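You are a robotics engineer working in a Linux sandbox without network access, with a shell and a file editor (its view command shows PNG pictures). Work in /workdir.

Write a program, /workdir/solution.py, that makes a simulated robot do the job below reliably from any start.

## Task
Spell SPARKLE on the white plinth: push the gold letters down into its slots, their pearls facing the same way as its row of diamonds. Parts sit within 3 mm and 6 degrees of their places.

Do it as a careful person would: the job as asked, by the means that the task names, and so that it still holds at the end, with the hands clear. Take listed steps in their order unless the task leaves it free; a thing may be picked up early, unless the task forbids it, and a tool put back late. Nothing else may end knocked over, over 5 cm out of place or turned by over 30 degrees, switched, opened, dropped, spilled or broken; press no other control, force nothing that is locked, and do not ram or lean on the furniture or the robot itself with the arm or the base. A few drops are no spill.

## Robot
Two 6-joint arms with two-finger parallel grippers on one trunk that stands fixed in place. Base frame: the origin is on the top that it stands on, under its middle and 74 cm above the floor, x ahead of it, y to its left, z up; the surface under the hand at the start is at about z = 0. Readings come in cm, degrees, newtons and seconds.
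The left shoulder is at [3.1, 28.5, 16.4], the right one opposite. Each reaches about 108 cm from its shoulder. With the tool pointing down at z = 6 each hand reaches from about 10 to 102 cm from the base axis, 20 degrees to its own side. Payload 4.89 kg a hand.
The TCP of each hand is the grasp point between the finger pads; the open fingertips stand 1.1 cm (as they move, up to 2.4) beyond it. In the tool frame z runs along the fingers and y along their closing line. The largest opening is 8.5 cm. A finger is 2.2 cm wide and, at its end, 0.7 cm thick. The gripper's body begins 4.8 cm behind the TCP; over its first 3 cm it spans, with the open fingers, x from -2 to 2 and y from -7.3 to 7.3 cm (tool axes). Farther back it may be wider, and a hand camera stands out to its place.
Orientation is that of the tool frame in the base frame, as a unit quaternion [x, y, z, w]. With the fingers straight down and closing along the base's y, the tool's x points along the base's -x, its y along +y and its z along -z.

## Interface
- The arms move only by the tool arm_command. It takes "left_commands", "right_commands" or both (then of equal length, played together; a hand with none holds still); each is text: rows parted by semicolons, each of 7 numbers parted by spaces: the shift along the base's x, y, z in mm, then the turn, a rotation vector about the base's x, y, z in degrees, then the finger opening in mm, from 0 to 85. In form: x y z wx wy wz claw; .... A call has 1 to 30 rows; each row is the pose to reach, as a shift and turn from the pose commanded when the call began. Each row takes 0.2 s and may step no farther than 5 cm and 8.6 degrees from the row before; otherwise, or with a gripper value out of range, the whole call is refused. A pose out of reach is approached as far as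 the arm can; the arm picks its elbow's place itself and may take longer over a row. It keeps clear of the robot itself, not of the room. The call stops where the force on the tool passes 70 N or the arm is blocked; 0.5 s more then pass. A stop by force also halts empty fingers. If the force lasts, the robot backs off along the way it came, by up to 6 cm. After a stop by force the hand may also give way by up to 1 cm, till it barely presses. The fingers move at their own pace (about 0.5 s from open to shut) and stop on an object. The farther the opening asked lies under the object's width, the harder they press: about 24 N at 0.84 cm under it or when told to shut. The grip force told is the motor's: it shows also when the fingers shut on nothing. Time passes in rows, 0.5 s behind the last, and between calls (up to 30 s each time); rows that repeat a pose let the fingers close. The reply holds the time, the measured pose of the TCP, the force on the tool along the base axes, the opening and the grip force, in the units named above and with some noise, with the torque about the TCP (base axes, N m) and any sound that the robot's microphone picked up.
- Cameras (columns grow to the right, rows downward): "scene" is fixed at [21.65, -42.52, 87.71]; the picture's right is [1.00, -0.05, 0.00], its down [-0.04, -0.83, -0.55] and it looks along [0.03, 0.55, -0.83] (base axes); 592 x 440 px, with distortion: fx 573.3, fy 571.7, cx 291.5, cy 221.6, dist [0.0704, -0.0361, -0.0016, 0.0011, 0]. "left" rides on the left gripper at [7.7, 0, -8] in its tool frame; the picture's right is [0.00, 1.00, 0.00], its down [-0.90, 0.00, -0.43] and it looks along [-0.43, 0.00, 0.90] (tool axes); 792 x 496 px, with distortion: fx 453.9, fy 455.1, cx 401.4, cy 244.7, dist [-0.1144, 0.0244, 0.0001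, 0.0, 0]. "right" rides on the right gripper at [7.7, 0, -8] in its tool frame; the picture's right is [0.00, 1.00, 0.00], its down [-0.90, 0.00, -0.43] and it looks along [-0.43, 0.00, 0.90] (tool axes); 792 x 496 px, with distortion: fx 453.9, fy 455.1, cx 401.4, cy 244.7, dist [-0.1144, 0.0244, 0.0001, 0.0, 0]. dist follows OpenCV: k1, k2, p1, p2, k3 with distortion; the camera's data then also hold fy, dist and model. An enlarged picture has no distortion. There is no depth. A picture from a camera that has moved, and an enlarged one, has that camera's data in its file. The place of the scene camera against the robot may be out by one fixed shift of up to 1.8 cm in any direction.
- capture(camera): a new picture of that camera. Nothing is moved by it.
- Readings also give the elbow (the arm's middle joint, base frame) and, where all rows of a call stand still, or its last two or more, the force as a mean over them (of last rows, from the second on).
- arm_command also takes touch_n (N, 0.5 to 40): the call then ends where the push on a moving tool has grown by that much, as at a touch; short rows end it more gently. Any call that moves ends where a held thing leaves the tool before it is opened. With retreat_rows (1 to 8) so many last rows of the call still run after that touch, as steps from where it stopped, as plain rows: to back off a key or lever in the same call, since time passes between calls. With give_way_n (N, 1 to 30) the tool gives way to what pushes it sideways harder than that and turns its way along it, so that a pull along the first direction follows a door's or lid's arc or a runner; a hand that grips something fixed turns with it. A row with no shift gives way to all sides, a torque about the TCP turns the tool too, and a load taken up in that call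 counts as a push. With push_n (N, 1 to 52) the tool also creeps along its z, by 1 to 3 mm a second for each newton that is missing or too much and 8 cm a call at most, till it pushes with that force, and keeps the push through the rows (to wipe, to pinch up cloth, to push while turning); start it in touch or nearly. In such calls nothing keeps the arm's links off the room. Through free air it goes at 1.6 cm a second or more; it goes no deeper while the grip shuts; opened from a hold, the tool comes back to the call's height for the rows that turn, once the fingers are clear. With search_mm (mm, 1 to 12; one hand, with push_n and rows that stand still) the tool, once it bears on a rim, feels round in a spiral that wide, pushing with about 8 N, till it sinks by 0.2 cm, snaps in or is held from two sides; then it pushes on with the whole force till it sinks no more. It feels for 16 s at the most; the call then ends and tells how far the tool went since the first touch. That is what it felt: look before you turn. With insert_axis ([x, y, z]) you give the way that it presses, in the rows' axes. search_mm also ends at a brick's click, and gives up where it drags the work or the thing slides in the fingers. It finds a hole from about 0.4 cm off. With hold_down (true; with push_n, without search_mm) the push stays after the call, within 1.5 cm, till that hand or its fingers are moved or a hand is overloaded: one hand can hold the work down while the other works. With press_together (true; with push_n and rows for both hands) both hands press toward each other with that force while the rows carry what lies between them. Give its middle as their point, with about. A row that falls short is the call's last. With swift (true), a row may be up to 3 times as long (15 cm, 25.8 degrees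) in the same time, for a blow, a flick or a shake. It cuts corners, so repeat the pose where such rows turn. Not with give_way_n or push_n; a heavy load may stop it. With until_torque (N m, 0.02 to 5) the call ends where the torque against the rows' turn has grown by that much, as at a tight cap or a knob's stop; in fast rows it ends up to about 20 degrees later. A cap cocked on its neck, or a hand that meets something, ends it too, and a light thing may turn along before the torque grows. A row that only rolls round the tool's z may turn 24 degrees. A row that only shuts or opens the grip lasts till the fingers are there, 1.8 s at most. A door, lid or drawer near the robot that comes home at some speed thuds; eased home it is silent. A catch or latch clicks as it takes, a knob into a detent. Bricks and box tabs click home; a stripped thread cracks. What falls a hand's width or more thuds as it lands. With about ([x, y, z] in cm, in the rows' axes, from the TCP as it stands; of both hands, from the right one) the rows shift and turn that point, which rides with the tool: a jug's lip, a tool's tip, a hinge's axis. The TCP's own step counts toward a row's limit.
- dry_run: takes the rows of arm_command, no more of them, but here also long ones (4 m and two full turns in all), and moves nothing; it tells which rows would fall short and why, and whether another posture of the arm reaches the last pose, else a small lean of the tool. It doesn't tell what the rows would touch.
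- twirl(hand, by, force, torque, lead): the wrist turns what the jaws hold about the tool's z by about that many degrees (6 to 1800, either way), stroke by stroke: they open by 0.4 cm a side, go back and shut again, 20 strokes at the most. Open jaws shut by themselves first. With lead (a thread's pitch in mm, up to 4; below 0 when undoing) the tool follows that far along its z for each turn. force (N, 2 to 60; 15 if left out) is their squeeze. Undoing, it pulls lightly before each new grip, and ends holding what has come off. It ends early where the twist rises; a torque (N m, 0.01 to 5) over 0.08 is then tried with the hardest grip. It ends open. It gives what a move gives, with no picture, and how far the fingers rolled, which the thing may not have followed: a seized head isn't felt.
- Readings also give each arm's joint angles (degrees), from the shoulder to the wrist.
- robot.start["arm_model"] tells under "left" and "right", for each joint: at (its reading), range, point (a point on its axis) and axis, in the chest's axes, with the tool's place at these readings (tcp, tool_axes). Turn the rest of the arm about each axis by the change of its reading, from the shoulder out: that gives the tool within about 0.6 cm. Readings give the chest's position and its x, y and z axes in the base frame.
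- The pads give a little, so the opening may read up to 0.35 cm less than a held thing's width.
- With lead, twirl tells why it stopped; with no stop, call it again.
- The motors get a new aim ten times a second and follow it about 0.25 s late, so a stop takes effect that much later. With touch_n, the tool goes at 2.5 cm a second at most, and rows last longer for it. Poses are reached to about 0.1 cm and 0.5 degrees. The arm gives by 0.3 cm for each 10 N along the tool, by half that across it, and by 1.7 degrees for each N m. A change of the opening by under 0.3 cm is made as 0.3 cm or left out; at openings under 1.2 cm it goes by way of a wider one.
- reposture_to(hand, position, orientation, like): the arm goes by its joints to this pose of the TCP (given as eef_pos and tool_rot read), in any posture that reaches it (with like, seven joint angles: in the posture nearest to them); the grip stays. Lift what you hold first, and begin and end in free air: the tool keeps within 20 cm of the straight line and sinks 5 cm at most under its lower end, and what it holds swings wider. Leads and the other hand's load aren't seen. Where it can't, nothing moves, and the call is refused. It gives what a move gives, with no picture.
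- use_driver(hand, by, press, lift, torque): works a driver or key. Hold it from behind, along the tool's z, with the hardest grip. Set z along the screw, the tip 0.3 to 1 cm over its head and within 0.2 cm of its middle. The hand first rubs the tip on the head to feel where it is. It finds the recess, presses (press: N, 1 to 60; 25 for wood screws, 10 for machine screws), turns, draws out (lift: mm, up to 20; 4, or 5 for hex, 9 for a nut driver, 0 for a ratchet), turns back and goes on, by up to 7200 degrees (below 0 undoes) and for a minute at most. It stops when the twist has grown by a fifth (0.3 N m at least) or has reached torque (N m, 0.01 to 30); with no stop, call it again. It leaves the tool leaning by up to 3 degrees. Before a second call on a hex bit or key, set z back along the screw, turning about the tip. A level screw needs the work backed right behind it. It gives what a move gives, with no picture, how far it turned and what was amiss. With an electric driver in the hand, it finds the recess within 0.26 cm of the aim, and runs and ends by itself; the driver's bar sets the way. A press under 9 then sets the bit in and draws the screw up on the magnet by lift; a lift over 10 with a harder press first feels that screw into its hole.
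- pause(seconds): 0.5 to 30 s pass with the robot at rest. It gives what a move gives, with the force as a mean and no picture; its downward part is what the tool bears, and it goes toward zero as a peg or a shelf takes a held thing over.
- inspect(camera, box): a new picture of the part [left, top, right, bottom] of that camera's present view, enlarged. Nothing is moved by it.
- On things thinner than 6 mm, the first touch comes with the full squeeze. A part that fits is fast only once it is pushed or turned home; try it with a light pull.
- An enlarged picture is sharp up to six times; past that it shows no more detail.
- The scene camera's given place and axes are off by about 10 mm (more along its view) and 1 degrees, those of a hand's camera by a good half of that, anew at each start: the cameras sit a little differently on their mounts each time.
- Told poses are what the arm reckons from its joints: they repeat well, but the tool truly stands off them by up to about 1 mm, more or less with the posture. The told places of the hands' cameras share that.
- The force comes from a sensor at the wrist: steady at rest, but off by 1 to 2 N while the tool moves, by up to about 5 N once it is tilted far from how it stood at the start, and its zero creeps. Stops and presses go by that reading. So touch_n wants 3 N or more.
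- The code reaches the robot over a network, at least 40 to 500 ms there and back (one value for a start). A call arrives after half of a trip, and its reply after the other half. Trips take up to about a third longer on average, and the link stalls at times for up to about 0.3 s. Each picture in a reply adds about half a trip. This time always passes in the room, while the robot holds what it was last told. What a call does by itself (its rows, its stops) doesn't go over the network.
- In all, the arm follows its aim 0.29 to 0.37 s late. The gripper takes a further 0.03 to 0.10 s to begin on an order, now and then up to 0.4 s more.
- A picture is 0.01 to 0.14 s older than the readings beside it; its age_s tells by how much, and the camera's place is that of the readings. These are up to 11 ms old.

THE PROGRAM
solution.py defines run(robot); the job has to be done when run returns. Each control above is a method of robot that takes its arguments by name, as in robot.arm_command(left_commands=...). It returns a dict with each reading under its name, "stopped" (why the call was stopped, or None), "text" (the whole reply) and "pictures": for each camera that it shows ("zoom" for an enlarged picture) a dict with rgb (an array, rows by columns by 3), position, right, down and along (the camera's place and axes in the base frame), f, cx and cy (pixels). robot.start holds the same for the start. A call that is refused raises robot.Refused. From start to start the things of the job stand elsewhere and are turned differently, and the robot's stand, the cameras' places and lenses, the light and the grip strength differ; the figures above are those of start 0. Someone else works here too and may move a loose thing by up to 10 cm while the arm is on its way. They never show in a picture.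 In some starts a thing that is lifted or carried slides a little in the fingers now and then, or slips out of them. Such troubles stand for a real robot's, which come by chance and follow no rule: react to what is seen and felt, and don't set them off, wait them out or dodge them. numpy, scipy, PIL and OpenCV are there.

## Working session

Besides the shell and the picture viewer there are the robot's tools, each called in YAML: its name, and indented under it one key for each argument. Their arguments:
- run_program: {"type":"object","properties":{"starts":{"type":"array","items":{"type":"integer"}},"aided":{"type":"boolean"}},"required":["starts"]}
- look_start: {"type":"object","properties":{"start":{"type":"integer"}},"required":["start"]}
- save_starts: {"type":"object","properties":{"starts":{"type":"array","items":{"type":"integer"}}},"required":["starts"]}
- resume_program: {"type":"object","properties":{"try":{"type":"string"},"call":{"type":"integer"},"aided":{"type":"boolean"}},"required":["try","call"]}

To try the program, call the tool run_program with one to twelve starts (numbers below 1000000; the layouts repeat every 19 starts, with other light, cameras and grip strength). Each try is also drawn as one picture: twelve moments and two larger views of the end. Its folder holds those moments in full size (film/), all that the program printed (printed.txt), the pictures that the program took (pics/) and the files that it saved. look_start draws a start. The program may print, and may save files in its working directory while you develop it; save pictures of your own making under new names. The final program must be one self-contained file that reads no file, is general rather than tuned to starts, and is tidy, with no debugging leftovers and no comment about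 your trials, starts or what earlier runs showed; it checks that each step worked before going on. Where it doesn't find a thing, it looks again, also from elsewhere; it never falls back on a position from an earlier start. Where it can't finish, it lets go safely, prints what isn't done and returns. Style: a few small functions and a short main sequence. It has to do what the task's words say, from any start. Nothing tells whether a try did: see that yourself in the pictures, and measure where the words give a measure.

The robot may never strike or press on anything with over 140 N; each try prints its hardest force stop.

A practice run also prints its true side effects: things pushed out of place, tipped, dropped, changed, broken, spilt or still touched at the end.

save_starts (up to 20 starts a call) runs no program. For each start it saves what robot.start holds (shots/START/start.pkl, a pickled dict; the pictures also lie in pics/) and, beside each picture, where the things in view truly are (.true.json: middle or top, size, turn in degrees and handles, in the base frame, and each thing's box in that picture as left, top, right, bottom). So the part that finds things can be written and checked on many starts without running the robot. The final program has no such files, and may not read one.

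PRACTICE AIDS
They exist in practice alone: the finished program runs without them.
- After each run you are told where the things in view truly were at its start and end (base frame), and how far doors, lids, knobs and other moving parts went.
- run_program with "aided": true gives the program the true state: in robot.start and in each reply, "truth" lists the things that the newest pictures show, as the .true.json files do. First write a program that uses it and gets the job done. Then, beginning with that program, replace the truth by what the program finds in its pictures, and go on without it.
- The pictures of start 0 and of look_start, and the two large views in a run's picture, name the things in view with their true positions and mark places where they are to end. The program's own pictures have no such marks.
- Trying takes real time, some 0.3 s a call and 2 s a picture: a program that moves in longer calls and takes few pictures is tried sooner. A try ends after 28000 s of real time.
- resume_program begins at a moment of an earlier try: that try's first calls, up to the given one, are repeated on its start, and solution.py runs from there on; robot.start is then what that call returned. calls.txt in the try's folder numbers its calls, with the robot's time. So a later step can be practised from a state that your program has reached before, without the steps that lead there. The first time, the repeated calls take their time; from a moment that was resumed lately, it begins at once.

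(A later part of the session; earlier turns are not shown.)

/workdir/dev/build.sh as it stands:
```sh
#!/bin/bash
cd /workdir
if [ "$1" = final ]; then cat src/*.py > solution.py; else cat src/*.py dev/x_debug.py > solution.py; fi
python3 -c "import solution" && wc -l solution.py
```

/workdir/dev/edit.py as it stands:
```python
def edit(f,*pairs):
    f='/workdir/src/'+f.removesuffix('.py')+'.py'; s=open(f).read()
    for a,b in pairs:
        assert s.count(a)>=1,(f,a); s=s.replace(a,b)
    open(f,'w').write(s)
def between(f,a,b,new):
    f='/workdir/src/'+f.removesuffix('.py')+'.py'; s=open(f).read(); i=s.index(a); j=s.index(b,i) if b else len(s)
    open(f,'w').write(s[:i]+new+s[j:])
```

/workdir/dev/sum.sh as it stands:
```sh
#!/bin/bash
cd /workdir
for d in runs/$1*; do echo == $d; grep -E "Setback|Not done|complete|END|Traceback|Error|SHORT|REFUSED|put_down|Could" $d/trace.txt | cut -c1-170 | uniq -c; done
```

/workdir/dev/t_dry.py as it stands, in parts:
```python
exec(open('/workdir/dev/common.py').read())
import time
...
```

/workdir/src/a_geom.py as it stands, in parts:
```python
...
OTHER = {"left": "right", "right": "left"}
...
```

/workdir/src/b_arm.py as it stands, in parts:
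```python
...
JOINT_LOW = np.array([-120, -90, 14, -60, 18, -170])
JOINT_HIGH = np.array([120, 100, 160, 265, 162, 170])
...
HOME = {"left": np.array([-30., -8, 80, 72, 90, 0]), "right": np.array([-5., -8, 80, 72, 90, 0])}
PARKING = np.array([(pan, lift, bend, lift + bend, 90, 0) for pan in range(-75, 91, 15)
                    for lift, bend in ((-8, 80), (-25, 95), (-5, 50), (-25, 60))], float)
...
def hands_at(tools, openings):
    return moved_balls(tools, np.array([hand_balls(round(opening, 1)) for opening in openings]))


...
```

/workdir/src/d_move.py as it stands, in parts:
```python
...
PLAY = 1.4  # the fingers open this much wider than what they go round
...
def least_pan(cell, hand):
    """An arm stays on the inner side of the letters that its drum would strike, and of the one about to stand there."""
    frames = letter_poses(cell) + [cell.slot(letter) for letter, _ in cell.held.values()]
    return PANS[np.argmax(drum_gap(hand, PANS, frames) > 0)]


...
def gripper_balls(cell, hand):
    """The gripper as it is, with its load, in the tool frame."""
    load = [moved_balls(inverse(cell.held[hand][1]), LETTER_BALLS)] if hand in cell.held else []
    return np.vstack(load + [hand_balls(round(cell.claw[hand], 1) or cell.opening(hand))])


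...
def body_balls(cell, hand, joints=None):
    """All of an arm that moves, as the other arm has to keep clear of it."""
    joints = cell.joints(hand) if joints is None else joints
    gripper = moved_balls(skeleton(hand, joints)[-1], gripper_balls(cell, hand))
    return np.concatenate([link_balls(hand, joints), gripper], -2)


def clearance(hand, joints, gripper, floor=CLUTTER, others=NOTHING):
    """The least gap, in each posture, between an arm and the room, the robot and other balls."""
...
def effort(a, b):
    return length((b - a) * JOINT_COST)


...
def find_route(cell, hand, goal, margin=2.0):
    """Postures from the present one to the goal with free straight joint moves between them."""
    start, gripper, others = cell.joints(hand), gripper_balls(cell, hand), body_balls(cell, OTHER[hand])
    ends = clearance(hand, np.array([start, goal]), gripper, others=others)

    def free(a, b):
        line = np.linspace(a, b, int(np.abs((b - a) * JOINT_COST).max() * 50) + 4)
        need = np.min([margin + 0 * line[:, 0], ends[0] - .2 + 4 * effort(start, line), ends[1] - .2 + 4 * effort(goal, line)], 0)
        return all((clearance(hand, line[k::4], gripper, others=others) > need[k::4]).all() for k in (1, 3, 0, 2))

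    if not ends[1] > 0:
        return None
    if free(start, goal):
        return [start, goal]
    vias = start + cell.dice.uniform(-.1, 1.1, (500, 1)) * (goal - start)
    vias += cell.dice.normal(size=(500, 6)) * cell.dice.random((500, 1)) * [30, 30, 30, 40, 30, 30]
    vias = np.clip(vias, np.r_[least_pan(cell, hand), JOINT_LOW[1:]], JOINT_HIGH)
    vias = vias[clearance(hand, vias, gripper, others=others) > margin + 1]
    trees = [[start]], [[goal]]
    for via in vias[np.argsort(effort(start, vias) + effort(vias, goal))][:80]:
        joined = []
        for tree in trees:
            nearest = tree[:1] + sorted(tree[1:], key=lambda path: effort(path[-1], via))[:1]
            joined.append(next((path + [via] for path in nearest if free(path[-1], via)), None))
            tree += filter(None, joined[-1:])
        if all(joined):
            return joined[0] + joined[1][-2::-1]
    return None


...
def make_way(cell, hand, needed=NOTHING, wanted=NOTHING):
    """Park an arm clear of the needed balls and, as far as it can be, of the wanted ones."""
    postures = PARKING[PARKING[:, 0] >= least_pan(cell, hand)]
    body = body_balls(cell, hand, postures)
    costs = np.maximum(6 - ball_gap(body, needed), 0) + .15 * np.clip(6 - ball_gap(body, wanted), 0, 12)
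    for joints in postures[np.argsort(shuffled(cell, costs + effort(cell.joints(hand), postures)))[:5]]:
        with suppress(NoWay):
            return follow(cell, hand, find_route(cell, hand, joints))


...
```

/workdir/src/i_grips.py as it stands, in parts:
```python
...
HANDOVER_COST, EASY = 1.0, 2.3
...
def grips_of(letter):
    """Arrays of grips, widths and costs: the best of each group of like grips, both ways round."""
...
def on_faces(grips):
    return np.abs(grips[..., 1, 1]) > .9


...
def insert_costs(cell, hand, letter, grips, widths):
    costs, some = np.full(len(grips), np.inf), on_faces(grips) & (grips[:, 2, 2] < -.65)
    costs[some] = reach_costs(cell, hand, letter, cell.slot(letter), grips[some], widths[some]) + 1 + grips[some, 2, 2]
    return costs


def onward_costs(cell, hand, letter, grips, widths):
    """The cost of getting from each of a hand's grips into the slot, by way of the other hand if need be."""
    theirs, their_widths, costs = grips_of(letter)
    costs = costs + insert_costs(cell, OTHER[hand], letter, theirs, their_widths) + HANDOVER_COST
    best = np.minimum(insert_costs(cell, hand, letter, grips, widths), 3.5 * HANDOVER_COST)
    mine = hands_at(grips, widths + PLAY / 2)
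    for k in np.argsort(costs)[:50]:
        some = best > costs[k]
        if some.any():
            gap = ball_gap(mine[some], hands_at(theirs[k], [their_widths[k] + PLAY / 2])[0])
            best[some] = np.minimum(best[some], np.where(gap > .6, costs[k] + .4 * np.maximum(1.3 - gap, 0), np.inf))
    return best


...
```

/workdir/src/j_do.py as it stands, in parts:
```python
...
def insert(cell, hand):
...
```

```bash
cd /workdir; cat > dev/e4.py <<'EOF'
import sys; sys.path.insert(0,'/workdir/dev')
from edit import *
edit('b_arm',('range(-75, 91, 15)','range(-75, 106, 15)'))
edit('d_move',('''    vias = np.clip(vias, np.r_[least_pan(cell, hand), JOINT_LOW[1:]], JOINT_HIGH)
    vias = vias[clearance(hand, vias, gripper, others=others) > margin + 1]
    trees = [[start]], [[goal]]
    for via in vias[np.argsort(effort(start, vias) + effort(vias, goal))][:80]:
''','''
    def shortest(postures, count):
        postures = np.clip(postures, np.r_[least_pan(cell, hand), JOINT_LOW[1:]], JOINT_HIGH)
        postures = postures[clearance(hand, postures, gripper, others=others) > margin + 1]
        return list(postures[np.argsort(effort(start, postures) + effort(postures, goal))[:count]])

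    trees = [[start]], [[goal]]
    for via in shortest(vias, 80) + shortest(PARKING, 20):
'''),
('''    postures = PARKING[PARKING[:, 0] >= least_pan(cell, hand)]
''','''    room = clearance(hand, PARKING, gripper_balls(cell, hand), others=body_balls(cell, OTHER[hand]))
    postures = PARKING[(PARKING[:, 0] >= least_pan(cell, hand)) & (room > 2)]
'''))
between('i_grips','    theirs, their_widths, costs = grips_of(letter)','        some = best > costs[k]','''    theirs, their_widths, costs = grips_of(letter)
    back_again = np.where(on_faces(theirs), 2 * HANDOVER_COST, np.inf)
    costs = costs + HANDOVER_COST + np.minimum(insert_costs(cell, OTHER[hand], letter, theirs, their_widths), back_again)
    best = np.minimum(insert_costs(cell, hand, letter, grips, widths), 6 * HANDOVER_COST)
    mine, order = hands_at(grips, widths + PLAY / 2), np.argsort(costs)
    for k in np.r_[order[:50], order[50::7]]:
''')
EOF
python3 dev/e4.py; cd dev;  export OMP_NUM_THREADS=1 OPENBLAS_NUM_THREADS=1; (timeout 550 python3 t_dry.py 17 36 0 19 28 16 18 3 1 4 5 6 2 > /tmp/a.txt 2>&1 &  timeout 550 python3 t_dry.py 34 53 15 8 27 12 7 10 11 13 14 >/tmp/b.txt 2>&1; wait); cat /tmp/a.txt /tmp/b.txt
```

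```text
17 survey | R:r ins-r | K:l ins-l | L:l pass ins-r | E:l ins-l | A:l pass pass ins-l | S:r ins-r | P:r ins-r check2 [SPARKLE stands complete.] cpu 20
36 survey | R:r ins-r | K:l ins-l | L:l pass ins-r | E:l ins-l | A:l pass pass ins-l | S:r ins-r | P:r ins-r check2 [SPARKLE stands complete.] cpu 14
0 survey | S:r ins-r | P:l ins-l | A:l ins-l | K:l ins-l | L:r ins-r | R:l pass ins-r | E:l pass ins-r nowatch check2 [SPARKLE stands complete.] cpu 17
19 survey | S:r ins-r | P:l ins-l | A:l ins-l | K:l ins-l | L:r ins-r | R:l pass ins-r | E:l pass ins-r check2 [SPARKLE stands complete.] cpu 15
28 survey | A:l ins-l | R:r pass ins-l | L:r ins-r | E:l ins-l SHOVE [no letter lay within fingers' reach] survey respawn K | K:l pass ins-r | S:l pass ins-r | P:l pass ins-r check2 [SPARKLE stands complete.] cpu 23
16 survey respawn P | S:r pass ins-l | A:l pass ins-r | R:r ins-r | K:l ins-l | L:r ins-r | E:l ins-l | P:l pass ins-r check2 [SPARKLE stands complete.] cpu 14
18 survey | P:r ins-r | A:l ins-l | R:r ins-r | K:l pass ins-r | L:l pass ins-r | E:l ins-l | S:l pass ins-r check2 [SPARKLE stands complete.] cpu 11
3 survey | S:r pass ins-l | P:r pass ins-l | A:r pass ins-l | K:l ins-l | L:l ins-l | E:l ins-l | R:r pass ins-l check2 [SPARKLE stands complete.] cpu 12
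1 survey | S:r ins-r | P:l pass ins-r | R:r pass ins-l | K:l pass ins-r | L:l ins-l | E:l pass ins-r | A:l pass ins-r check2 [SPARKLE stands complete.] cpu 14
4 survey | S:r pass ins-l | P:l ins-l | A:l ins-l | R:r pass ins-l | K:l ins-l | L:l pass ins-r | E:l pass ins-r check2 [SPARKLE stands complete.] cpu 12
5 survey | S:r ins-r | P:l ins-l | A:l pass ins-r | R:r ins-r | K:l pass ins-r | L:l pass ins-r | E:l pass ins-r check2 [SPARKLE stands complete.] cpu 16
6 survey | S:r ins-r | P:l pass ins-r | A:l ins-l | R:r pass ins-l | K:l ins-l | L:r ins-r | E:l ins-l check2 [SPARKLE stands complete.] cpu 10
2 survey | P:l pass ins-r | A:l pass ins-r | R:r pass ins-l | L:r pass ins-l | E:l ins-l | K:l pass ins-r | S:l pass ins-r check2 [SPARKLE stands complete.] cpu 12
34 survey respawn E | R:r NAN ins-r | K:l pass ins-r nowatch | L:r ins-r | E:r pass ins-l | A:l pass pass ins-l | S:r ins-r | P:l pass ins-r check2 [SPARKLE stands complete.] cpu 21
53 survey respawn E | R:r ins-r | K:l pass ins-r nowatch | L:r ins-r | E:r pass ins-l | A:l pass pass ins-l | S:r ins-r | P:l pass ins-r check2 [SPARKLE stands complete.] cpu 16
15 survey respawn E | R:r ins-r | K:l pass ins-r nowatch | L:r ins-r | E:r pass ins-l | A:l pass pass ins-l | S:r ins-r | P:l pass ins-r check2 [SPARKLE stands complete.] cpu 18
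8 survey | S:r pass ins-l | P:r pass ins-l | A:l ins-l | R:r pass ins-l | K:l pass ins-r | L:r ins-r | E:l ins-l check2 [SPARKLE stands complete.] cpu 14
27 survey | S:r pass ins-l | P:r pass ins-l | A:l ins-l | R:r pass ins-l | K:l pass ins-r | L:r ins-r | E:l ins-l check2 [SPARKLE stands complete.] cpu 14
12 survey | P:l pass ins-r | A:l pass ins-r | R:r pass ins-l | K:l ins-l | L:r ins-r | E:l pass ins-r | S:l pass ins-r check2 [SPARKLE stands complete.] cpu 15
7 survey | S:r ins-r | P:r pass ins-l | R:l pass ins-r | K:l pass ins-r | L:r ins-r | E:l ins-l | A:l pass pass ins-l check2 [SPARKLE stands complete.] cpu 14
10 survey | S:r pass ins-l | P:l pass ins-r | A:l ins-l | R:r pass ins-l | K:l pass ins-r | L:r ins-r | E:l pass ins-r check2 [SPARKLE stands complete.] cpu 10
11 survey | S:r ins-r | P:r ins-r | A:l pass ins-r | R:r pass ins-l | K:l ins-l | L:r pass ins-l | E:l pass ins-r check2 [SPARKLE stands complete.] cpu 12
13 survey | P:l pass ins-r | A:l pass ins-r | K:l ins-l | L:r ins-r | E:l ins-l | R:r pass ins-l | S:r pass ins-l check2 [SPARKLE stands complete.] cpu 19
14 survey | S:r ins-r | R:l pass ins-r | K:l pass ins-r nowatch | L:r pass ins-l | E:l pass ins-r | P:l pass ins-r SHOVE [no letter lay within fingers' reach] survey respawn A | A:l pass ins-r check2 [SPARKLE stands complete.] cpu 34
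```

```bash
cd /workdir; dev/build.sh
```

```text
1738 solution.py
```

run_program:
  starts: [28,34,36,35,37,22,19]
  aided: true

```text
start 28: the program ran to its end; ended at 2257 s after 815 calls; force stops 0; side effects: none; picture: runs/016_start28/film.png
truly, at the start (base frame, cm): white plinth middle [29.6, 24.0, 1.4], turned -33.0 degrees; gold s-shaped letter middle [46.2, -8.6, 0.7], turned 83.0 degrees; gold p-shaped letter middle [28.7, -22.0, 0.7], turned 4.0 degrees; gold a-shaped letter middle [27.4, 54.2, 4.4], turned -92.0 degrees; gold r-shaped letter middle [20.2, -4.4, 0.7], turned -93.0 degrees; gold k-shaped letter middle [33.7, 60.9, 2.1], turned 172.0 degrees; gold l-shaped letter middle [27.5, -4.7, 4.4], turned -90.0 degrees; gold e-shaped letter middle [36.2, 48.3, 4.4], turned -92.0 degrees; letter stand middle [32.0, -7.5, 1.0], turned -90.0 degrees; gold t-shaped letter middle [27.2, 47.0, 4.4], turned -92.0 degrees; letter stand middle [31.8, 51.3, 1.0], turned -92.0 degrees
truly, at the end (base frame, cm): white plinth middle [29.6, 24.0, 1.4], turned -33.0 degrees; gold s-shaped letter middle [17.1, 32.2, 5.2], turned -32.0 degrees; gold p-shaped letter middle [21.2, 29.5, 5.2], turned -33.0 degrees; gold a-shaped letter middle [25.4, 26.7, 5.2], turned -35.0 degrees; gold r-shaped letter middle [29.6, 23.9, 5.2], turned -33.0 degrees; gold k-shaped letter middle [33.8, 21.2, 5.2], turned -33.0 degrees; gold l-shaped letter middle [38.0, 18.5, 5.2], turned -33.0 degrees; gold e-shaped letter middle [42.1, 15.7, 5.2], turned -34.0 degrees
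SPARKLE stands complete.

start 34: the program ran to its end; ended at 5741 s after 1626 calls; force stops 0; side effects: none; picture: runs/016_start34/film.png
truly, at the start (base frame, cm): white plinth middle [20.4, 27.9, 1.4], turned -9.0 degrees; gold s-shaped letter middle [31.5, -10.3, 4.4], turned -90.0 degrees; gold p-shaped letter middle [22.4, 4.0, 0.7], turned 165.0 degrees; gold a-shaped letter middle [18.1, 37.9, 0.7], turned -27.0 degrees; gold r-shaped letter middle [31.5, -3.1, 4.4], turned -90.0 degrees; gold k-shaped letter middle [36.3, 65.3, 0.7], turned 141.0 degrees; gold l-shaped letter middle [22.5, -4.7, 4.4], turned -90.0 degrees; gold e-shaped letter middle [40.9, 47.8, 2.1], turned -179.0 degrees; letter stand middle [27.0, -7.5, 1.0], turned -90.0 degrees
truly, at the end (base frame, cm): white plinth middle [20.4, 27.9, 1.4], turned -9.0 degrees; gold s-shaped letter middle [31.6, -10.3, 4.4], turned -90.0 degrees; gold p-shaped letter middle [47.7, -5.7, 2.1], turned -179.0 degrees; gold a-shaped letter middle [13.8, 37.4, 0.7], turned -45.0 degrees; gold r-shaped letter middle [20.4, 27.9, 5.2], turned -9.0 degrees; gold k-shaped letter middle [25.4, 27.1, 5.2], turned -9.0 degrees; gold l-shaped letter middle [30.3, 26.4, 5.2], turned -9.0 degrees; gold e-shaped letter middle [35.3, 25.5, 5.2], turned -9.0 degrees
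Not done: ['S', 'P', 'A']

start 36: the program ran to its end; ended at 914 s after 399 calls; force stops 0; side effects: none; picture: runs/016_start36/film.png
truly, at the start (base frame, cm): white plinth middle [27.6, 25.4, 1.4], turned -17.0 degrees; gold s-shaped letter middle [36.1, -16.3, 3.6], turned -113.0 degrees; gold p-shaped letter middle [22.5, -11.9, 4.4], turned -90.0 degrees; gold a-shaped letter middle [22.6, 54.7, 4.4], turned -97.0 degrees; gold r-shaped letter middle [31.5, -3.1, 4.4], turned -90.0 degrees; gold k-shaped letter middle [31.8, 55.2, 4.4], turned -97.0 degrees; gold l-shaped letter middle [13.5, -9.7, 0.6], turned 89.0 degrees; gold e-shaped letter middle [30.9, 48.1, 4.4], turned -97.0 degrees; letter stand middle [27.0, -7.5, 1.0], turned -90.0 degrees
truly, at the end (base frame, cm): white plinth middle [27.6, 25.4, 1.4], turned -17.0 degrees; gold s-shaped letter middle [13.2, 29.6, 5.2], turned -17.0 degrees; gold p-shaped letter middle [18.0, 28.2, 5.2], turned -16.0 degrees; gold a-shaped letter middle [22.8, 26.8, 5.2], turned -16.0 degrees; gold r-shaped letter middle [27.6, 25.4, 5.2], turned -17.0 degrees; gold k-shaped letter middle [32.4, 24.0, 5.2], turned -17.0 degrees; gold l-shaped letter middle [37.2, 22.5, 5.2], turned -17.0 degrees; gold e-shaped letter middle [42.0, 21.1, 5.2], turned -17.0 degrees
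SPARKLE stands complete.

start 35: the program ran to its end; ended at 1240 s after 646 calls; force stops 0; side effects: none; picture: runs/016_start35/film.png
truly, at the start (base frame, cm): white plinth middle [35.0, 6.5, 1.4], turned 161.0 degrees; gold s-shaped letter middle [44.6, -11.0, 0.7], turned 94.0 degrees; gold p-shaped letter middle [21.7, -13.3, 2.1], turned -71.0 degrees; gold a-shaped letter middle [46.8, 39.5, 0.7], turned 127.0 degrees; gold r-shaped letter middle [35.8, -11.5, 4.4], turned -90.0 degrees; gold k-shaped letter middle [36.5, 45.9, 4.4], turned -90.0 degrees; gold l-shaped letter middle [26.8, -13.0, 4.4], turned -90.0 degrees; gold e-shaped letter middle [36.5, 38.7, 4.4], turned -90.0 degrees
truly, at the end (base frame, cm): white plinth middle [35.0, 6.5, 1.4], turned 161.0 degrees; gold s-shaped letter middle [49.2, 1.6, 5.2], turned 160.0 degrees; gold p-shaped letter middle [44.4, 3.2, 5.2], turned 161.0 degrees; gold a-shaped letter middle [39.7, 4.9, 5.2], turned 162.0 degrees; gold r-shaped letter middle [35.0, 6.5, 5.2], turned 160.0 degrees; gold k-shaped letter middle [30.3, 8.1, 5.2], turned 161.0 degrees; gold l-shaped letter middle [25.6, 9.8, 5.2], turned 162.0 degrees; gold e-shaped letter middle [20.8, 11.4, 5.2], turned 161.0 degrees; gold t-shaped letter middle [27.5, 37.1, 4.4], turned -90.0 degrees
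SPARKLE stands complete.

start 37: the program ran to its end; ended at 725 s after 327 calls; force stops 0; side effects: none; picture: runs/016_start37/film.png
truly, at the start (base frame, cm): white plinth middle [24.5, 17.3, 1.4], turned -84.0 degrees; gold s-shaped letter middle [46.7, -10.7, 0.6], turned -50.0 degrees; gold p-shaped letter middle [27.5, -16.9, 4.4], turned -90.0 degrees; gold a-shaped letter middle [27.5, 49.3, 4.4], turned -90.0 degrees; gold r-shaped letter middle [36.5, -8.1, 4.4], turned -90.0 degrees; gold k-shaped letter middle [25.5, 58.4, 0.7], turned -178.0 degrees; gold l-shaped letter middle [19.2, -19.3, 0.6], turned 95.0 degrees; gold e-shaped letter middle [36.5, 43.7, 4.4], turned -90.0 degrees; letter stand middle [32.0, -12.5, 1.0], turned -90.0 degrees
truly, at the end (base frame, cm): white plinth middle [24.5, 17.3, 1.4], turned -84.0 degrees; gold s-shaped letter middle [22.9, 32.2, 5.2], turned -84.0 degrees; gold p-shaped letter middle [23.4, 27.3, 5.2], turned -83.0 degrees; gold a-shaped letter middle [23.9, 22.3, 5.2], turned -83.0 degrees; gold r-shaped letter middle [24.5, 17.3, 5.2], turned -84.0 degrees; gold k-shaped letter middle [25.0, 12.3, 5.2], turned -84.0 degrees; gold l-shaped letter middle [25.6, 7.3, 5.2], turned -84.0 degrees; gold e-shaped letter middle [26.1, 2.4, 5.2], turned -84.0 degrees
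SPARKLE stands complete.

start 22: the program ran to its end; ended at 703 s after 325 calls; force stops 0; side effects: none; picture: runs/016_start22/film.png
truly, at the start (base frame, cm): white plinth middle [27.0, 11.7, 1.4], turned -140.0 degrees; gold s-shaped letter middle [44.0, -13.5, 0.7], turned 123.0 degrees; gold p-shaped letter middle [22.0, -4.4, 0.7], turned -153.0 degrees; gold a-shaped letter middle [35.9, 29.9, 0.7], turned 7.0 degrees; gold r-shaped letter middle [33.6, -30.1, 0.7], turned 22.0 degrees; gold k-shaped letter middle [32.7, 47.2, 4.4], turned -93.0 degrees; gold l-shaped letter middle [22.5, -14.7, 4.4], turned -90.0 degrees; gold e-shaped letter middle [32.3, 40.0, 4.4], turned -93.0 degrees; letter stand middle [27.0, -17.5, 1.0], turned -90.0 degrees
truly, at the end (base frame, cm): white plinth middle [27.0, 11.7, 1.4], turned -140.0 degrees; gold s-shaped letter middle [38.5, 21.3, 5.2], turned -140.0 degrees; gold p-shaped letter middle [34.7, 18.1, 5.2], turned -140.0 degrees; gold a-shaped letter middle [30.8, 15.0, 5.2], turned -140.0 degrees; gold r-shaped letter middle [27.0, 11.7, 5.2], turned -140.0 degrees; gold k-shaped letter middle [23.2, 8.5, 5.2], turned -140.0 degrees; gold l-shaped letter middle [19.4, 5.3, 5.2], turned -140.0 degrees; gold e-shaped letter middle [15.5, 2.0, 5.2], turned -140.0 degrees
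SPARKLE stands complete.

start 19: the program ran to its end; ended at 1078 s after 493 calls; force stops 2, the hardest at 76 N; side effects: none; picture: runs/016_start19/film.png
truly, at the start (base frame, cm): white plinth middle [23.1, 14.7, 1.4], turned -168.0 degrees; gold s-shaped letter middle [31.5, -15.3, 4.4], turned -90.0 degrees; gold p-shaped letter middle [22.5, -16.9, 4.4], turned -90.0 degrees; gold a-shaped letter middle [22.0, 50.8, 4.4], turned -90.0 degrees; gold r-shaped letter middle [11.9, -8.6, 0.6], turned 86.0 degrees; gold k-shaped letter middle [31.0, 52.3, 4.4], turned -90.0 degrees; gold l-shaped letter middle [19.0, -3.7, 3.6], turned -2.0 degrees; gold e-shaped letter middle [25.4, 37.2, 2.1], turned -157.0 degrees; letter stand middle [27.0, -12.5, 1.0], turned -90.0 degrees
truly, at the end (base frame, cm): white plinth middle [23.1, 14.7, 1.4], turned -168.0 degrees; gold s-shaped letter middle [37.8, 17.7, 5.2], turned -169.0 degrees; gold p-shaped letter middle [32.9, 16.8, 5.2], turned -169.0 degrees; gold a-shaped letter middle [28.0, 15.7, 5.2], turned -168.0 degrees; gold r-shaped letter middle [23.2, 14.7, 5.2], turned -168.0 degrees; gold k-shaped letter middle [18.2, 13.7, 5.2], turned -168.0 degrees; gold l-shaped letter middle [13.4, 12.6, 5.2], turned -168.0 degrees; gold e-shaped letter middle [8.4, 11.6, 5.2], turned -168.0 degrees; gold t-shaped letter middle [22.0, 43.9, 4.4], turned -91.0 degrees; letter stand middle [26.5, 48.3, 1.0], turned -90.0 degrees
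SPARKLE stands complete.
```

```bash
cd /workdir; dev/sum.sh 016; grep -n -B12 -A3 "force on the tool passed\|passed" runs/016_start19/trace.txt | cut -c1-220 | head -80
```

```text
== runs/016_start19
      1  242  591.3   SHORT P([7.51, 11.55, 10.81] r[-13.3, 133.9, 4.3]) t: 591.3
      1  243  592.8   SHORT P([7.51, 11.55, 8.41] r[-13.3, 133.9, 4.3]) t: 592.8
      1  245  594.6   SHORT P([8.44, 11.79, 10.51] r[-16.5, 164.5, 1.2]) t: 594.6
      1  247  596.3   SHORT P([7.55, 11.59, 10.73] r[-13.1, 131.5, 4.6]) t: 596.3
      1  248  597.4   SHORT P([7.55, 11.59, 8.33] r[-13.1, 131.5, 4.6]) t: 597.4
      1  252  600.8   SHORT P([7.66, 11.4, 10.73] r[-13.1, 131.7, 4.7]) t: 600.8
      1  253  602.0   SHORT P([7.66, 11.4, 8.33] r[-13.1, 131.7, 4.7]) t: 602.0
      1  255  603.6   SHORT P([8.48, 11.82, 10.57] r[-16.5, 164.5, 1.0]) t: 603.6
      1  257  605.2   SHORT P([7.54, 11.63, 10.73] r[-12.9, 131.8, 4.7]) t: 605.2
      1  258  606.4   SHORT P([7.54, 11.63, 8.33] r[-12.9, 131.8, 4.7]) t: 606.4
      1 Setback: E does not go into its slot
      1 Setback: E has shifted in the right hand
      1 Setback: the plinth is not where it was
      1  325  743.1  > put_down right
      1 Setback: E does not go into its slot
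      1 Setback: the plinth is not where it was
      1 Setback: E has shifted in the right hand
      1  470 1037.7    SHORT P([21.96, 51.75, 17.12] r[100.8, -100.5, 41.4]) t: 1037.7
      1  471 1038.7  SHORT P([21.94, 51.76, 17.12] r[100.8, -100.5, 41.4]) t: 1038.7
      1 SPARKLE stands complete.
      1  493 1077.9  END cpu 125
== runs/016_start22
      1 Setback: the right hand met something
      1 SPARKLE stands complete.
      1  325  702.5  END cpu 66
== runs/016_start28
      2 Setback: the left hand met something
      2 Setback: no letter lay within the fingers' reach
      1 Setback: the left hand met something
      1 Setback: no letter lay within the fingers' reach
      8 Setback: the left hand met something
      1 Setback: no letter lay within the fingers' reach
      1 SPARKLE stands complete.
      1  815 2257.2  END cpu 305
== runs/016_start34
      1   15   36.2   SHORT P([-3.18, 24.5, 62.83] r[109.6, 142.8, -0.0]) t: 36.2
      1 Setback: no letter lay within the fingers' reach
      2 Setback: the right hand met something
      5 Setback: no letter lay within the fingers' reach
      1  638 2087.6    SHORT P([-17.65, 5.51, 46.4] r[-142.8, -109.6, 0.0]) t: 2087.6
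      1  639 2089.2    SHORT P([-15.75, 12.61, 62.26] r[-142.8, -109.6, 0.0]) t: 2089.2
      1  640 2090.5    SHORT P([-7.4, 27.48, 62.83] r[127.3, 127.3, -0.0]) t: 2090.5
      1  641 2091.8    SHORT P([-10.7, 31.44, 62.83] r[-142.8, -109.6, 0.0]) t: 2091.8
      1  642 2093.0    SHORT P([-3.18, 24.5, 62.83] r[109.6, 142.8, -0.0]) t: 2093.0
      1 Setback: no letter lay within the fingers' reach
      1 Setback: the plinth is not where it was
      1  830 2732.1  > put_down left
      1  918 3038.8    SHORT P([-15.75, 12.61, 62.26] r[-142.8, -109.6, 0.0]) t: 3038.8
      6 Setback: no letter lay within the fingers' reach
      1 Setback: the plinth is not where it was
      7 Setback: no letter lay within the fingers' reach
      1 Not done: ['S', 'P', 'A']
      1 1626 5740.5  END cpu 1292
== runs/016_start35
      1   91  257.7   SHORT P([46.05, 29.24, 28.37] r[-0.1, -164.3, 52.6]) t: 257.7
      1 Setback: the left arm fell short
      2 Setback: S has turned in the left hand
      1 Setback: S has shifted in the left hand
      1  136  366.4  > put_down left
      1 Setback: the left hand did not get a proper grip on A
      6 Setback: K does not go into its slot
      1 SPARKLE stands complete.
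      1  646 1239.7  END cpu 106
== runs/016_start36
      1  239  504.6   SHORT P([-7.12, 11.61, 24.95] r[-106.1, 67.4, -56.0]) t: 504.6
      1 Setback: no letter lay within the fingers' reach
      1  288  613.3    SHORT P([-17.65, 5.51, 46.4] r[-142.8, -109.6, 0.0]) t: 613.3
      1 Setback: no letter lay within the fingers' reach
      1  376  866.3   SHORT P([13.61, 18.33, 16.55] r[-106.1, 67.4, -56.0]) t: 866.3
      1 SPARKLE stands complete.
      1  399  914.4  END cpu 132
== runs/016_start37
      1   46  116.6    SHORT P([13.97, 16.97, 13.43] r[0.0, 160.5, -0.0]) t: 116.6
      1 Setback: the left hand did not get a proper grip on K
      1 SPARKLE stands complete.
      1  327  724.6  END cpu 80
623- 294  685.5       fit E share 0.71 moved 0.07 0.8
624- 294  685.5       fit E share 0.60 moved 0.19 6.6
625- 294  685.5       fit E share 0.65 moved 0.23 0.5
626- 294  685.5       fit E share 0.62 moved 0.05 2.6
627- 294  685.5       fit E share 0.61 moved 0.70 5.6
628- 294  685.5       fit E share 0.82 moved 1.45 13.0
629- 294  685.5      held E at [9.79, 11.85, 5.71] yaw -170.2 tilt 57 | true [8.5, 11.6, 5.2] -169.0 0 grip P([-1.64, -0.1, 3.5] r[145.9, 1.4, 105.1]) open 1.2
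630- 295  687.2   > sight_slot right ()
631- 296  687.2       fit plinth share 0.77 moved 0.01 0.1
632- 296  687.2    > measure_hold right [1]
633- 296  687.2       fit E share 0.80 moved 0.50 6.0
634- 296  687.2      held E at [9.79, 11.85, 6.51] yaw -169.6 tilt 64 | true [8.4, 11.6, 5.7] -169.0 1 grip P([-1.51, -0.11, 3.22] r[140.2, 0.8, 112.6]) open 1.2
635: 297  691.5    STOP stopped in row 17 (right hand): the force on the tool passed its limit at 74 N (the readings are from after the stop); the commanded pose is now the measured one [[1.0, 0.1, -0.4], [9.9, 0.7, -1.9
636- 298  692.3    STOP stopped in row 1 (right hand): the force on the tool changed by as much as was asked; the commanded pose now lies on the row's line, as far along as the tool got [[0.3, -0.4, 1.0], [0.4, -2.7, -0.
637- 298  692.3   > sight_slot right ()
638- 299  692.3       fit plinth share 0.27 moved 0.56 1.8
--
868- 409  910.6    STOP stopped in row 4 (right hand): the force on the tool changed by as much as was asked; the commanded pose now lies on the row's line, as far along as the tool got [[-0.7, -0.2, 0.2], [0.1, -3.1, 4.
869- 409  910.6   > sight_slot right ()
870- 410  910.6       fit plinth share 0.64 moved 0.13 0.0
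871- 410  910.6    > measure_hold right [1]
872- 410  910.6       fit E share 0.75 moved 0.51 7.3
873- 410  910.6      held E at [8.46, 11.58, 7.03] yaw -168.1 tilt 7 | true [7.8, 11.4, 7.0] -169.0 21 grip P([-2.7, -0.04, 5.18] r[155.8, -0.4, 88.6]) open 1.2
874- 411  912.0   > sight_slot right ()
875- 412  912.0       fit plinth share 0.60 moved 0.05 0.1
876- 412  912.0    > measure_hold right [1]
877- 412  912.0       fit E share 0.72 moved 0.71 1.4
878- 412  912.0       fit E share 0.79 moved 1.40 4.3
879- 412  912.0      held E at [9.59, 11.89, 8.01] yaw -166.8 tilt 9 | true [7.7, 11.4, 7.3] -169.0 22 grip P([-2.07, 0.03, 3.83] r[141.6, -2.3, 109.3]) open 1.2
880: 413  913.9    STOP stopped in row 4 (right hand): the force on the tool passed its limit at 76 N (the readings are from after the stop); the commanded pose is now the measured one [[-1.0, -0.7, 1.3], [-3.5, -2.2, 6.
881- 414  914.7    STOP stopped in row 1 (right hand): the force on the tool changed by as much as was asked; the commanded pose now lies on the row's line, as far along as the tool got [[-0.8, -0.2, 0.6], [-0.6, -3.4, 2
882- 414  914.7   > sight_slot right ()
883- 415  914.7       fit plinth share 0.53 moved 0.14 0.3
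```

```bash
cd /workdir; awk '$1>=222 && $1<=297 || /Setback/' runs/016_start19/trace.txt | grep -v "  fit \|^[a-z]" | cut -c1-235 | head -120
```

```text
 223  543.2      closed 1.4 want 1.35
 225  547.0  > hand_over left
 225  547.0   = plan_handover (P([-1.32, -0.1, 7.03] r[178.5, 0.0, 23.5]) 1.20 P([44.66, 20.09, 20.92] r[28.9, -62.7, 86.1])) cpu 0.6
 230  559.4   > measure_hold left [2]
 230  559.4     held E at [43.96, 17.97, 21.94] yaw 113.4 tilt 61 | true [44.0, 18.0, 22.0] 115.0 62 grip P([1.47, -0.07, 1.16] r[1.6, -31.8, -0.2]) open 1.4
 233  566.3     closed 1.2 want 1.20
 235  570.1  > insert right
 237  579.3   > sight_slot right ()
 238  579.3    > measure_hold right [1]
 238  579.3      held E at [8.37, 11.71, 13.84] yaw -168.0 tilt 1 | true [8.4, 11.6, 13.7] -168.0 1 grip P([-1.34, -0.11, 6.93] r[-177.6, 0.2, -23.6]) open 1.2
 240  588.1   > sight_slot right ()
 241  588.1    > measure_hold right [1]
 241  588.1      held E at [6.86, 11.35, 9.31] yaw -168.8 tilt 61 | true [8.3, 11.6, 7.3] -169.0 2 grip P([0.88, -0.09, 6.21] r[-165.0, 0.3, 69.2]) open 1.2
 242  591.3   SHORT P([7.51, 11.55, 10.81] r[-13.3, 133.9, 4.3]) t: 591.3
 243  592.8   SHORT P([7.51, 11.55, 8.41] r[-13.3, 133.9, 4.3]) t: 592.8
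 243  592.8   > sight_slot right ()
 244  592.8    > measure_hold right [1]
 244  592.8      held E at [7.05, 11.43, 7.96] yaw -168.0 tilt 33 | true [9.4, 11.8, 6.8] -168.0 25 grip P([0.72, -0.11, 6.11] r[-163.4, 0.8, 72.7]) open 1.2
 245  594.6   SHORT P([8.44, 11.79, 10.51] r[-16.5, 164.5, 1.2]) t: 594.6
 245  594.6   > sight_slot right ()
 246  594.6    > measure_hold right [1]
 246  594.6      held E at [7.15, 11.46, 7.66] yaw -167.9 tilt 33 | true [9.3, 11.9, 6.5] -168.0 24 grip P([0.83, -0.15, 6.13] r[-163.5, 0.7, 72.6]) open 1.2
 247  596.3   SHORT P([7.55, 11.59, 10.73] r[-13.1, 131.5, 4.6]) t: 596.3
 248  597.4   SHORT P([7.55, 11.59, 8.33] r[-13.1, 131.5, 4.6]) t: 597.4
 248  597.4   > sight_slot right ()
 249  597.4    > measure_hold right [1]
 249  597.4      held E at [7.17, 11.45, 7.61] yaw -167.8 tilt 33 | true [9.3, 11.8, 6.5] -168.0 24 grip P([0.84, -0.14, 6.14] r[-163.7, 1.0, 72.5]) open 1.2
 250  599.1   > sight_slot right ()
 251  599.1    > measure_hold right [1]
 251  599.1      held E at [7.18, 11.47, 7.63] yaw -167.9 tilt 33 | true [9.4, 11.8, 6.5] -168.0 24 grip P([0.8, -0.13, 6.13] r[-163.6, 0.7, 72.4]) open 1.2
 252  600.8   SHORT P([7.66, 11.4, 10.73] r[-13.1, 131.7, 4.7]) t: 600.8
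 253  602.0   SHORT P([7.66, 11.4, 8.33] r[-13.1, 131.7, 4.7]) t: 602.0
 253  602.0   > sight_slot right ()
 254  602.0    > measure_hold right [1]
 254  602.0      held E at [7.17, 11.47, 7.62] yaw -167.9 tilt 33 | true [9.4, 11.8, 6.5] -168.0 24 grip P([0.81, -0.11, 6.12] r[-163.4, 0.9, 72.3]) open 1.2
 255  603.6   SHORT P([8.48, 11.82, 10.57] r[-16.5, 164.5, 1.0]) t: 603.6
 255  603.6   > sight_slot right ()
 256  603.6    > measure_hold right [1]
 256  603.6      held E at [7.19, 11.46, 7.6] yaw -167.9 tilt 33 | true [9.4, 11.8, 6.5] -168.0 24 grip P([0.83, -0.11, 6.13] r[-163.7, 1.0, 72.3]) open 1.2
 257  605.2   SHORT P([7.54, 11.63, 10.73] r[-12.9, 131.8, 4.7]) t: 605.2
 258  606.4   SHORT P([7.54, 11.63, 8.33] r[-12.9, 131.8, 4.7]) t: 606.4
 258  606.4   > sight_slot right ()
 259  606.4    > measure_hold right [1]
 259  606.4      held E at [7.19, 11.46, 7.6] yaw -167.9 tilt 33 | true [9.4, 11.8, 6.5] -168.0 24 grip P([0.82, -0.11, 6.13] r[-163.6, 0.9, 72.3]) open 1.2
Setback: E does not go into its slot
 261  610.1  > hand_over right
 261  610.1   = plan_handover (P([-0.93, -0.1, 0.58] r[109.6, 0.0, 142.8]) 1.35 P([32.85, 19.77, 18.42] r[41.8, 0.1, -117.2])) cpu 0.5
 265  618.1   > measure_hold right [2]
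 265  618.1     held E at [32.59, 20.85, 21.84] yaw -52.3 tilt 86 | true [32.6, 20.9, 21.9] -44.0 88 grip P([-1.0, -0.06, 7.01] r[-179.6, -0.2, -10.8]) open 1.2
Setback: E has shifted in the right hand
 266  621.2  > hand_over right
 266  621.2   = plan_handover (P([0.93, -0.1, 1.12] r[142.8, 0.0, -109.6]) 1.35 P([37.99, 28.37, 17.98] r[33.4, -20.0, 69.3])) cpu 0.7
 272  638.6   > measure_hold right [2]
 272  638.6     held E at [38.06, 26.95, 19.71] yaw 67.6 tilt 34 | true [38.0, 27.0, 19.8] 68.0 34 grip P([-1.08, -0.15, 7.08] r[-179.0, -0.3, -14.6]) open 1.2
 275  645.3     closed 1.4 want 1.35
 277  649.3  > hand_over left
 277  649.3   = plan_handover (P([-1.32, -0.1, 4.93] r[178.5, 0.0, 23.5]) 1.20 P([39.08, 27.94, 18.58] r[40.9, -1.4, 97.6])) cpu 0.6
 281  655.4   > measure_hold left [2]
 281  655.4     held E at [40.23, 27.04, 20.48] yaw 94.2 tilt 35 | true [40.2, 27.0, 20.5] 95.0 36 grip P([0.95, 0.03, 1.07] r[-142.3, -2.3, 109.0]) open 1.4
 284  662.4     closed 1.2 want 1.20
 286  666.1  > insert right
 287  671.5   > sight_slot right ()
 288  671.5    > measure_hold right [1]
 288  671.5      held E at [8.49, 11.6, 13.77] yaw -167.6 tilt 1 | true [8.5, 11.5, 13.8] -168.0 0 grip P([-1.27, -0.07, 4.93] r[-178.5, 1.4, -22.2]) open 1.2
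 290  679.7   > sight_slot right ()
 291  679.7    > measure_hold right [1]
 291  679.7      held E at [8.42, 11.69, 7.32] yaw -168.2 tilt 0 | true [8.4, 11.6, 7.4] -169.0 1 grip P([-1.25, -0.02, 4.98] r[-178.5, 2.0, -21.5]) open 1.2
 293  685.5    STOP stopped in row 17 (right hand): the force on the tool changed by as much as was asked; the commanded pose now lies on the row's line, as far along as the tool got [[0.4, -0.1, 0.6], [0.2, -0.2, 1.1]]
 293  685.5   > sight_slot right ()
 294  685.5    > measure_hold right [1]
 294  685.5      held E at [9.79, 11.85, 5.71] yaw -170.2 tilt 57 | true [8.5, 11.6, 5.2] -169.0 0 grip P([-1.64, -0.1, 3.5] r[145.9, 1.4, 105.1]) open 1.2
 295  687.2   > sight_slot right ()
 296  687.2    > measure_hold right [1]
 296  687.2      held E at [9.79, 11.85, 6.51] yaw -169.6 tilt 64 | true [8.4, 11.6, 5.7] -169.0 1 grip P([-1.51, -0.11, 3.22] r[140.2, 0.8, 112.6]) open 1.2
 297  691.5    STOP stopped in row 17 (right hand): the force on the tool passed its limit at 74 N (the readings are from after the stop); the commanded pose is now the measured one [[1.0, 0.1, -0.4], [9.9, 0.7, -1.9]]
Setback: the plinth is not where it was
Setback: E does not go into its slot
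Setback: the plinth is not where it was
Setback: E has shifted in the right hand
```

```bash
cd /workdir; awk '($1+0>=70 && $1+0<=137) || /Setback: [SA]/' runs/016_start35/trace.txt | grep -v "^[a-z]\|fit plinth\|fit stand" | cut -c1-215 | sed -n 12,130p
```

```text
  77  210.4     S at [44.65, -11.12, 0.38] yaw 94.1 tilt 90 | true [44.6, -11.0, 0.7] 94.0 90
  77  210.4     R at [35.91, -11.64, 4.26] yaw -87.9 tilt 0 | true [35.8, -11.5, 4.4] -90.0 0
  77  210.4     K at [36.47, 45.99, 4.47] yaw -89.7 tilt 0 | true [36.5, 45.9, 4.4] -90.0 0
  77  210.4     T at [27.47, 37.15, 4.42] yaw -89.6 tilt 0 | true [27.5, 37.1, 4.4] -90.0 0
  77  210.4     P at [21.59, -13.3, 2.07] yaw -65.7 tilt 93 | true [21.7, -13.3, 2.1] -71.0 94
  77  210.4     L at [26.72, -13.04, 4.57] yaw -90.2 tilt 1 | true [26.8, -13.0, 4.4] -90.0 0
  77  210.4  > fetch
  77  210.4     plan S (1.80 right P([0.0, 2.15, 0.74] r[83.7, 83.7, -58.6]) 4.40) cpu 1.2
  77  210.4   > pick S right P([0.0, 2.15, 0.74] r[83.7, 83.7, -58.6]) 4.40
  83  238.8      fit S share 0.95 moved 0.14 0.4
  86  245.7      closed 4.4 want 4.40
  89  249.6    > measure_hold right [1]
  89  249.6       fit S share 0.94 moved 0.30 2.1
  89  249.6      held S at [44.49, -11.13, 11.29] yaw 94.3 tilt 90 | true [44.6, -11.1, 11.3] 94.0 90 grip P([0.1, 1.88, 0.72] r[85.5, 81.6, -59.6]) open 4.4
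  89  249.6  > hand_over right
  89  249.6   = plan_handover (P([-0.0, -0.1, 5.01] r[180.0, 0.0, 0.0]) 1.20 P([44.55, 22.21, 18.74] r[11.8, 54.7, 171.0])) cpu 0.8
  91  257.7   SHORT P([46.05, 29.24, 28.37] r[-0.1, -164.3, 52.6]) t: 257.7
  91  257.7  > hand_over right
  91  257.7   = plan_handover (P([-0.0, -0.1, 5.01] r[180.0, 0.0, 0.0]) 1.20 P([47.83, 33.07, 17.11] r[20.1, -45.2, -158.3])) cpu 0.8
  96  273.6   > measure_hold right [2]
  96  273.6      fit S share 0.92 moved 0.20 1.5
  96  273.6     held S at [46.99, 34.45, 18.97] yaw -162.9 tilt 36 | true [47.0, 34.4, 19.2] -164.0 37 grip P([0.05, 2.1, 0.65] r[84.2, 80.9, -60.4]) open 4.4
  99  281.0     closed 1.2 want 1.20
 101  285.0  > insert left
 105  298.0   > sight_slot left (right)
 107  298.0    > measure_hold left [2]
 107  298.0       fit S share 0.92 moved 0.46 0.7
 107  298.0      held S at [48.93, 1.0, 13.91] yaw 161.6 tilt 1 | true [49.1, 1.3, 13.9] 161.0 1 grip P([-0.03, -0.5, 4.93] r[179.9, -0.5, 0.0]) open 1.2
Setback: S has turned in the left hand
 107  298.0  > hand_over left
 107  298.0   = plan_handover (P([1.01, -0.1, 0.5] r[127.3, 0.0, -127.3]) 1.35 P([51.53, -6.5, 19.04] r[-31.5, -42.9, -96.3])) cpu 0.6
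 111  309.1   > measure_hold left [2]
 111  309.1      fit S share 0.91 moved 0.46 1.6
 111  309.1     held S at [51.05, -4.49, 20.48] yaw -110.6 tilt 48 | true [51.0, -4.7, 20.6] -110.0 46 grip P([0.24, -0.02, 4.83] r[179.2, 0.7, -1.9]) open 1.2
 114  316.5     closed 1.4 want 1.35
 116  320.4  > hand_over right
 116  320.4   = plan_handover (P([-0.0, -0.1, 5.01] r[180.0, 0.0, 0.0]) 1.20 P([47.31, 0.34, 17.78] r[-31.5, -42.9, -96.3])) cpu 0.8
 120  326.9   > measure_hold right [2]
 120  326.9      fit S share 0.91 moved 0.30 1.8
 120  326.9     held S at [47.24, 2.03, 19.14] yaw -109.8 tilt 47 | true [47.2, 1.9, 19.3] -109.0 48 grip P([1.17, -0.04, 0.74] r[-125.6, -2.4, 127.4]) open 1.4
 123  334.3     closed 1.2 want 1.20
 125  338.5  > insert left
 129  351.5   > sight_slot left (right)
 131  351.5    > measure_hold left [2]
 131  351.5       fit S share 0.92 moved 0.45 0.6
 131  351.5      held S at [48.91, 0.87, 13.86] yaw 162.4 tilt 0 | true [49.0, 1.2, 13.9] 162.0 1 grip P([-0.19, -0.48, 5.06] r[-179.9, 1.1, 0.1]) open 1.2
Setback: S has turned in the left hand
 131  351.5  > hand_over left
 131  351.5   = plan_handover (P([1.01, -0.1, 0.5] r[-0.0, -90.0, -0.0]) 1.35 P([48.87, -6.03, 17.5] r[-31.5, -42.9, -96.3])) cpu 0.6
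 136  366.4   > measure_hold left [2]
 136  366.4      fit S share 0.92 moved 0.67 2.3
 136  366.4     held S at [48.4, -3.97, 18.78] yaw -108.4 tilt 44 | true [48.4, -4.2, 19.1] -110.0 47 grip P([0.07, 0.0, 5.1] r[179.9, -0.8, 3.5]) open 1.2
Setback: S has shifted in the left hand
 136  366.4  > put_down left
```

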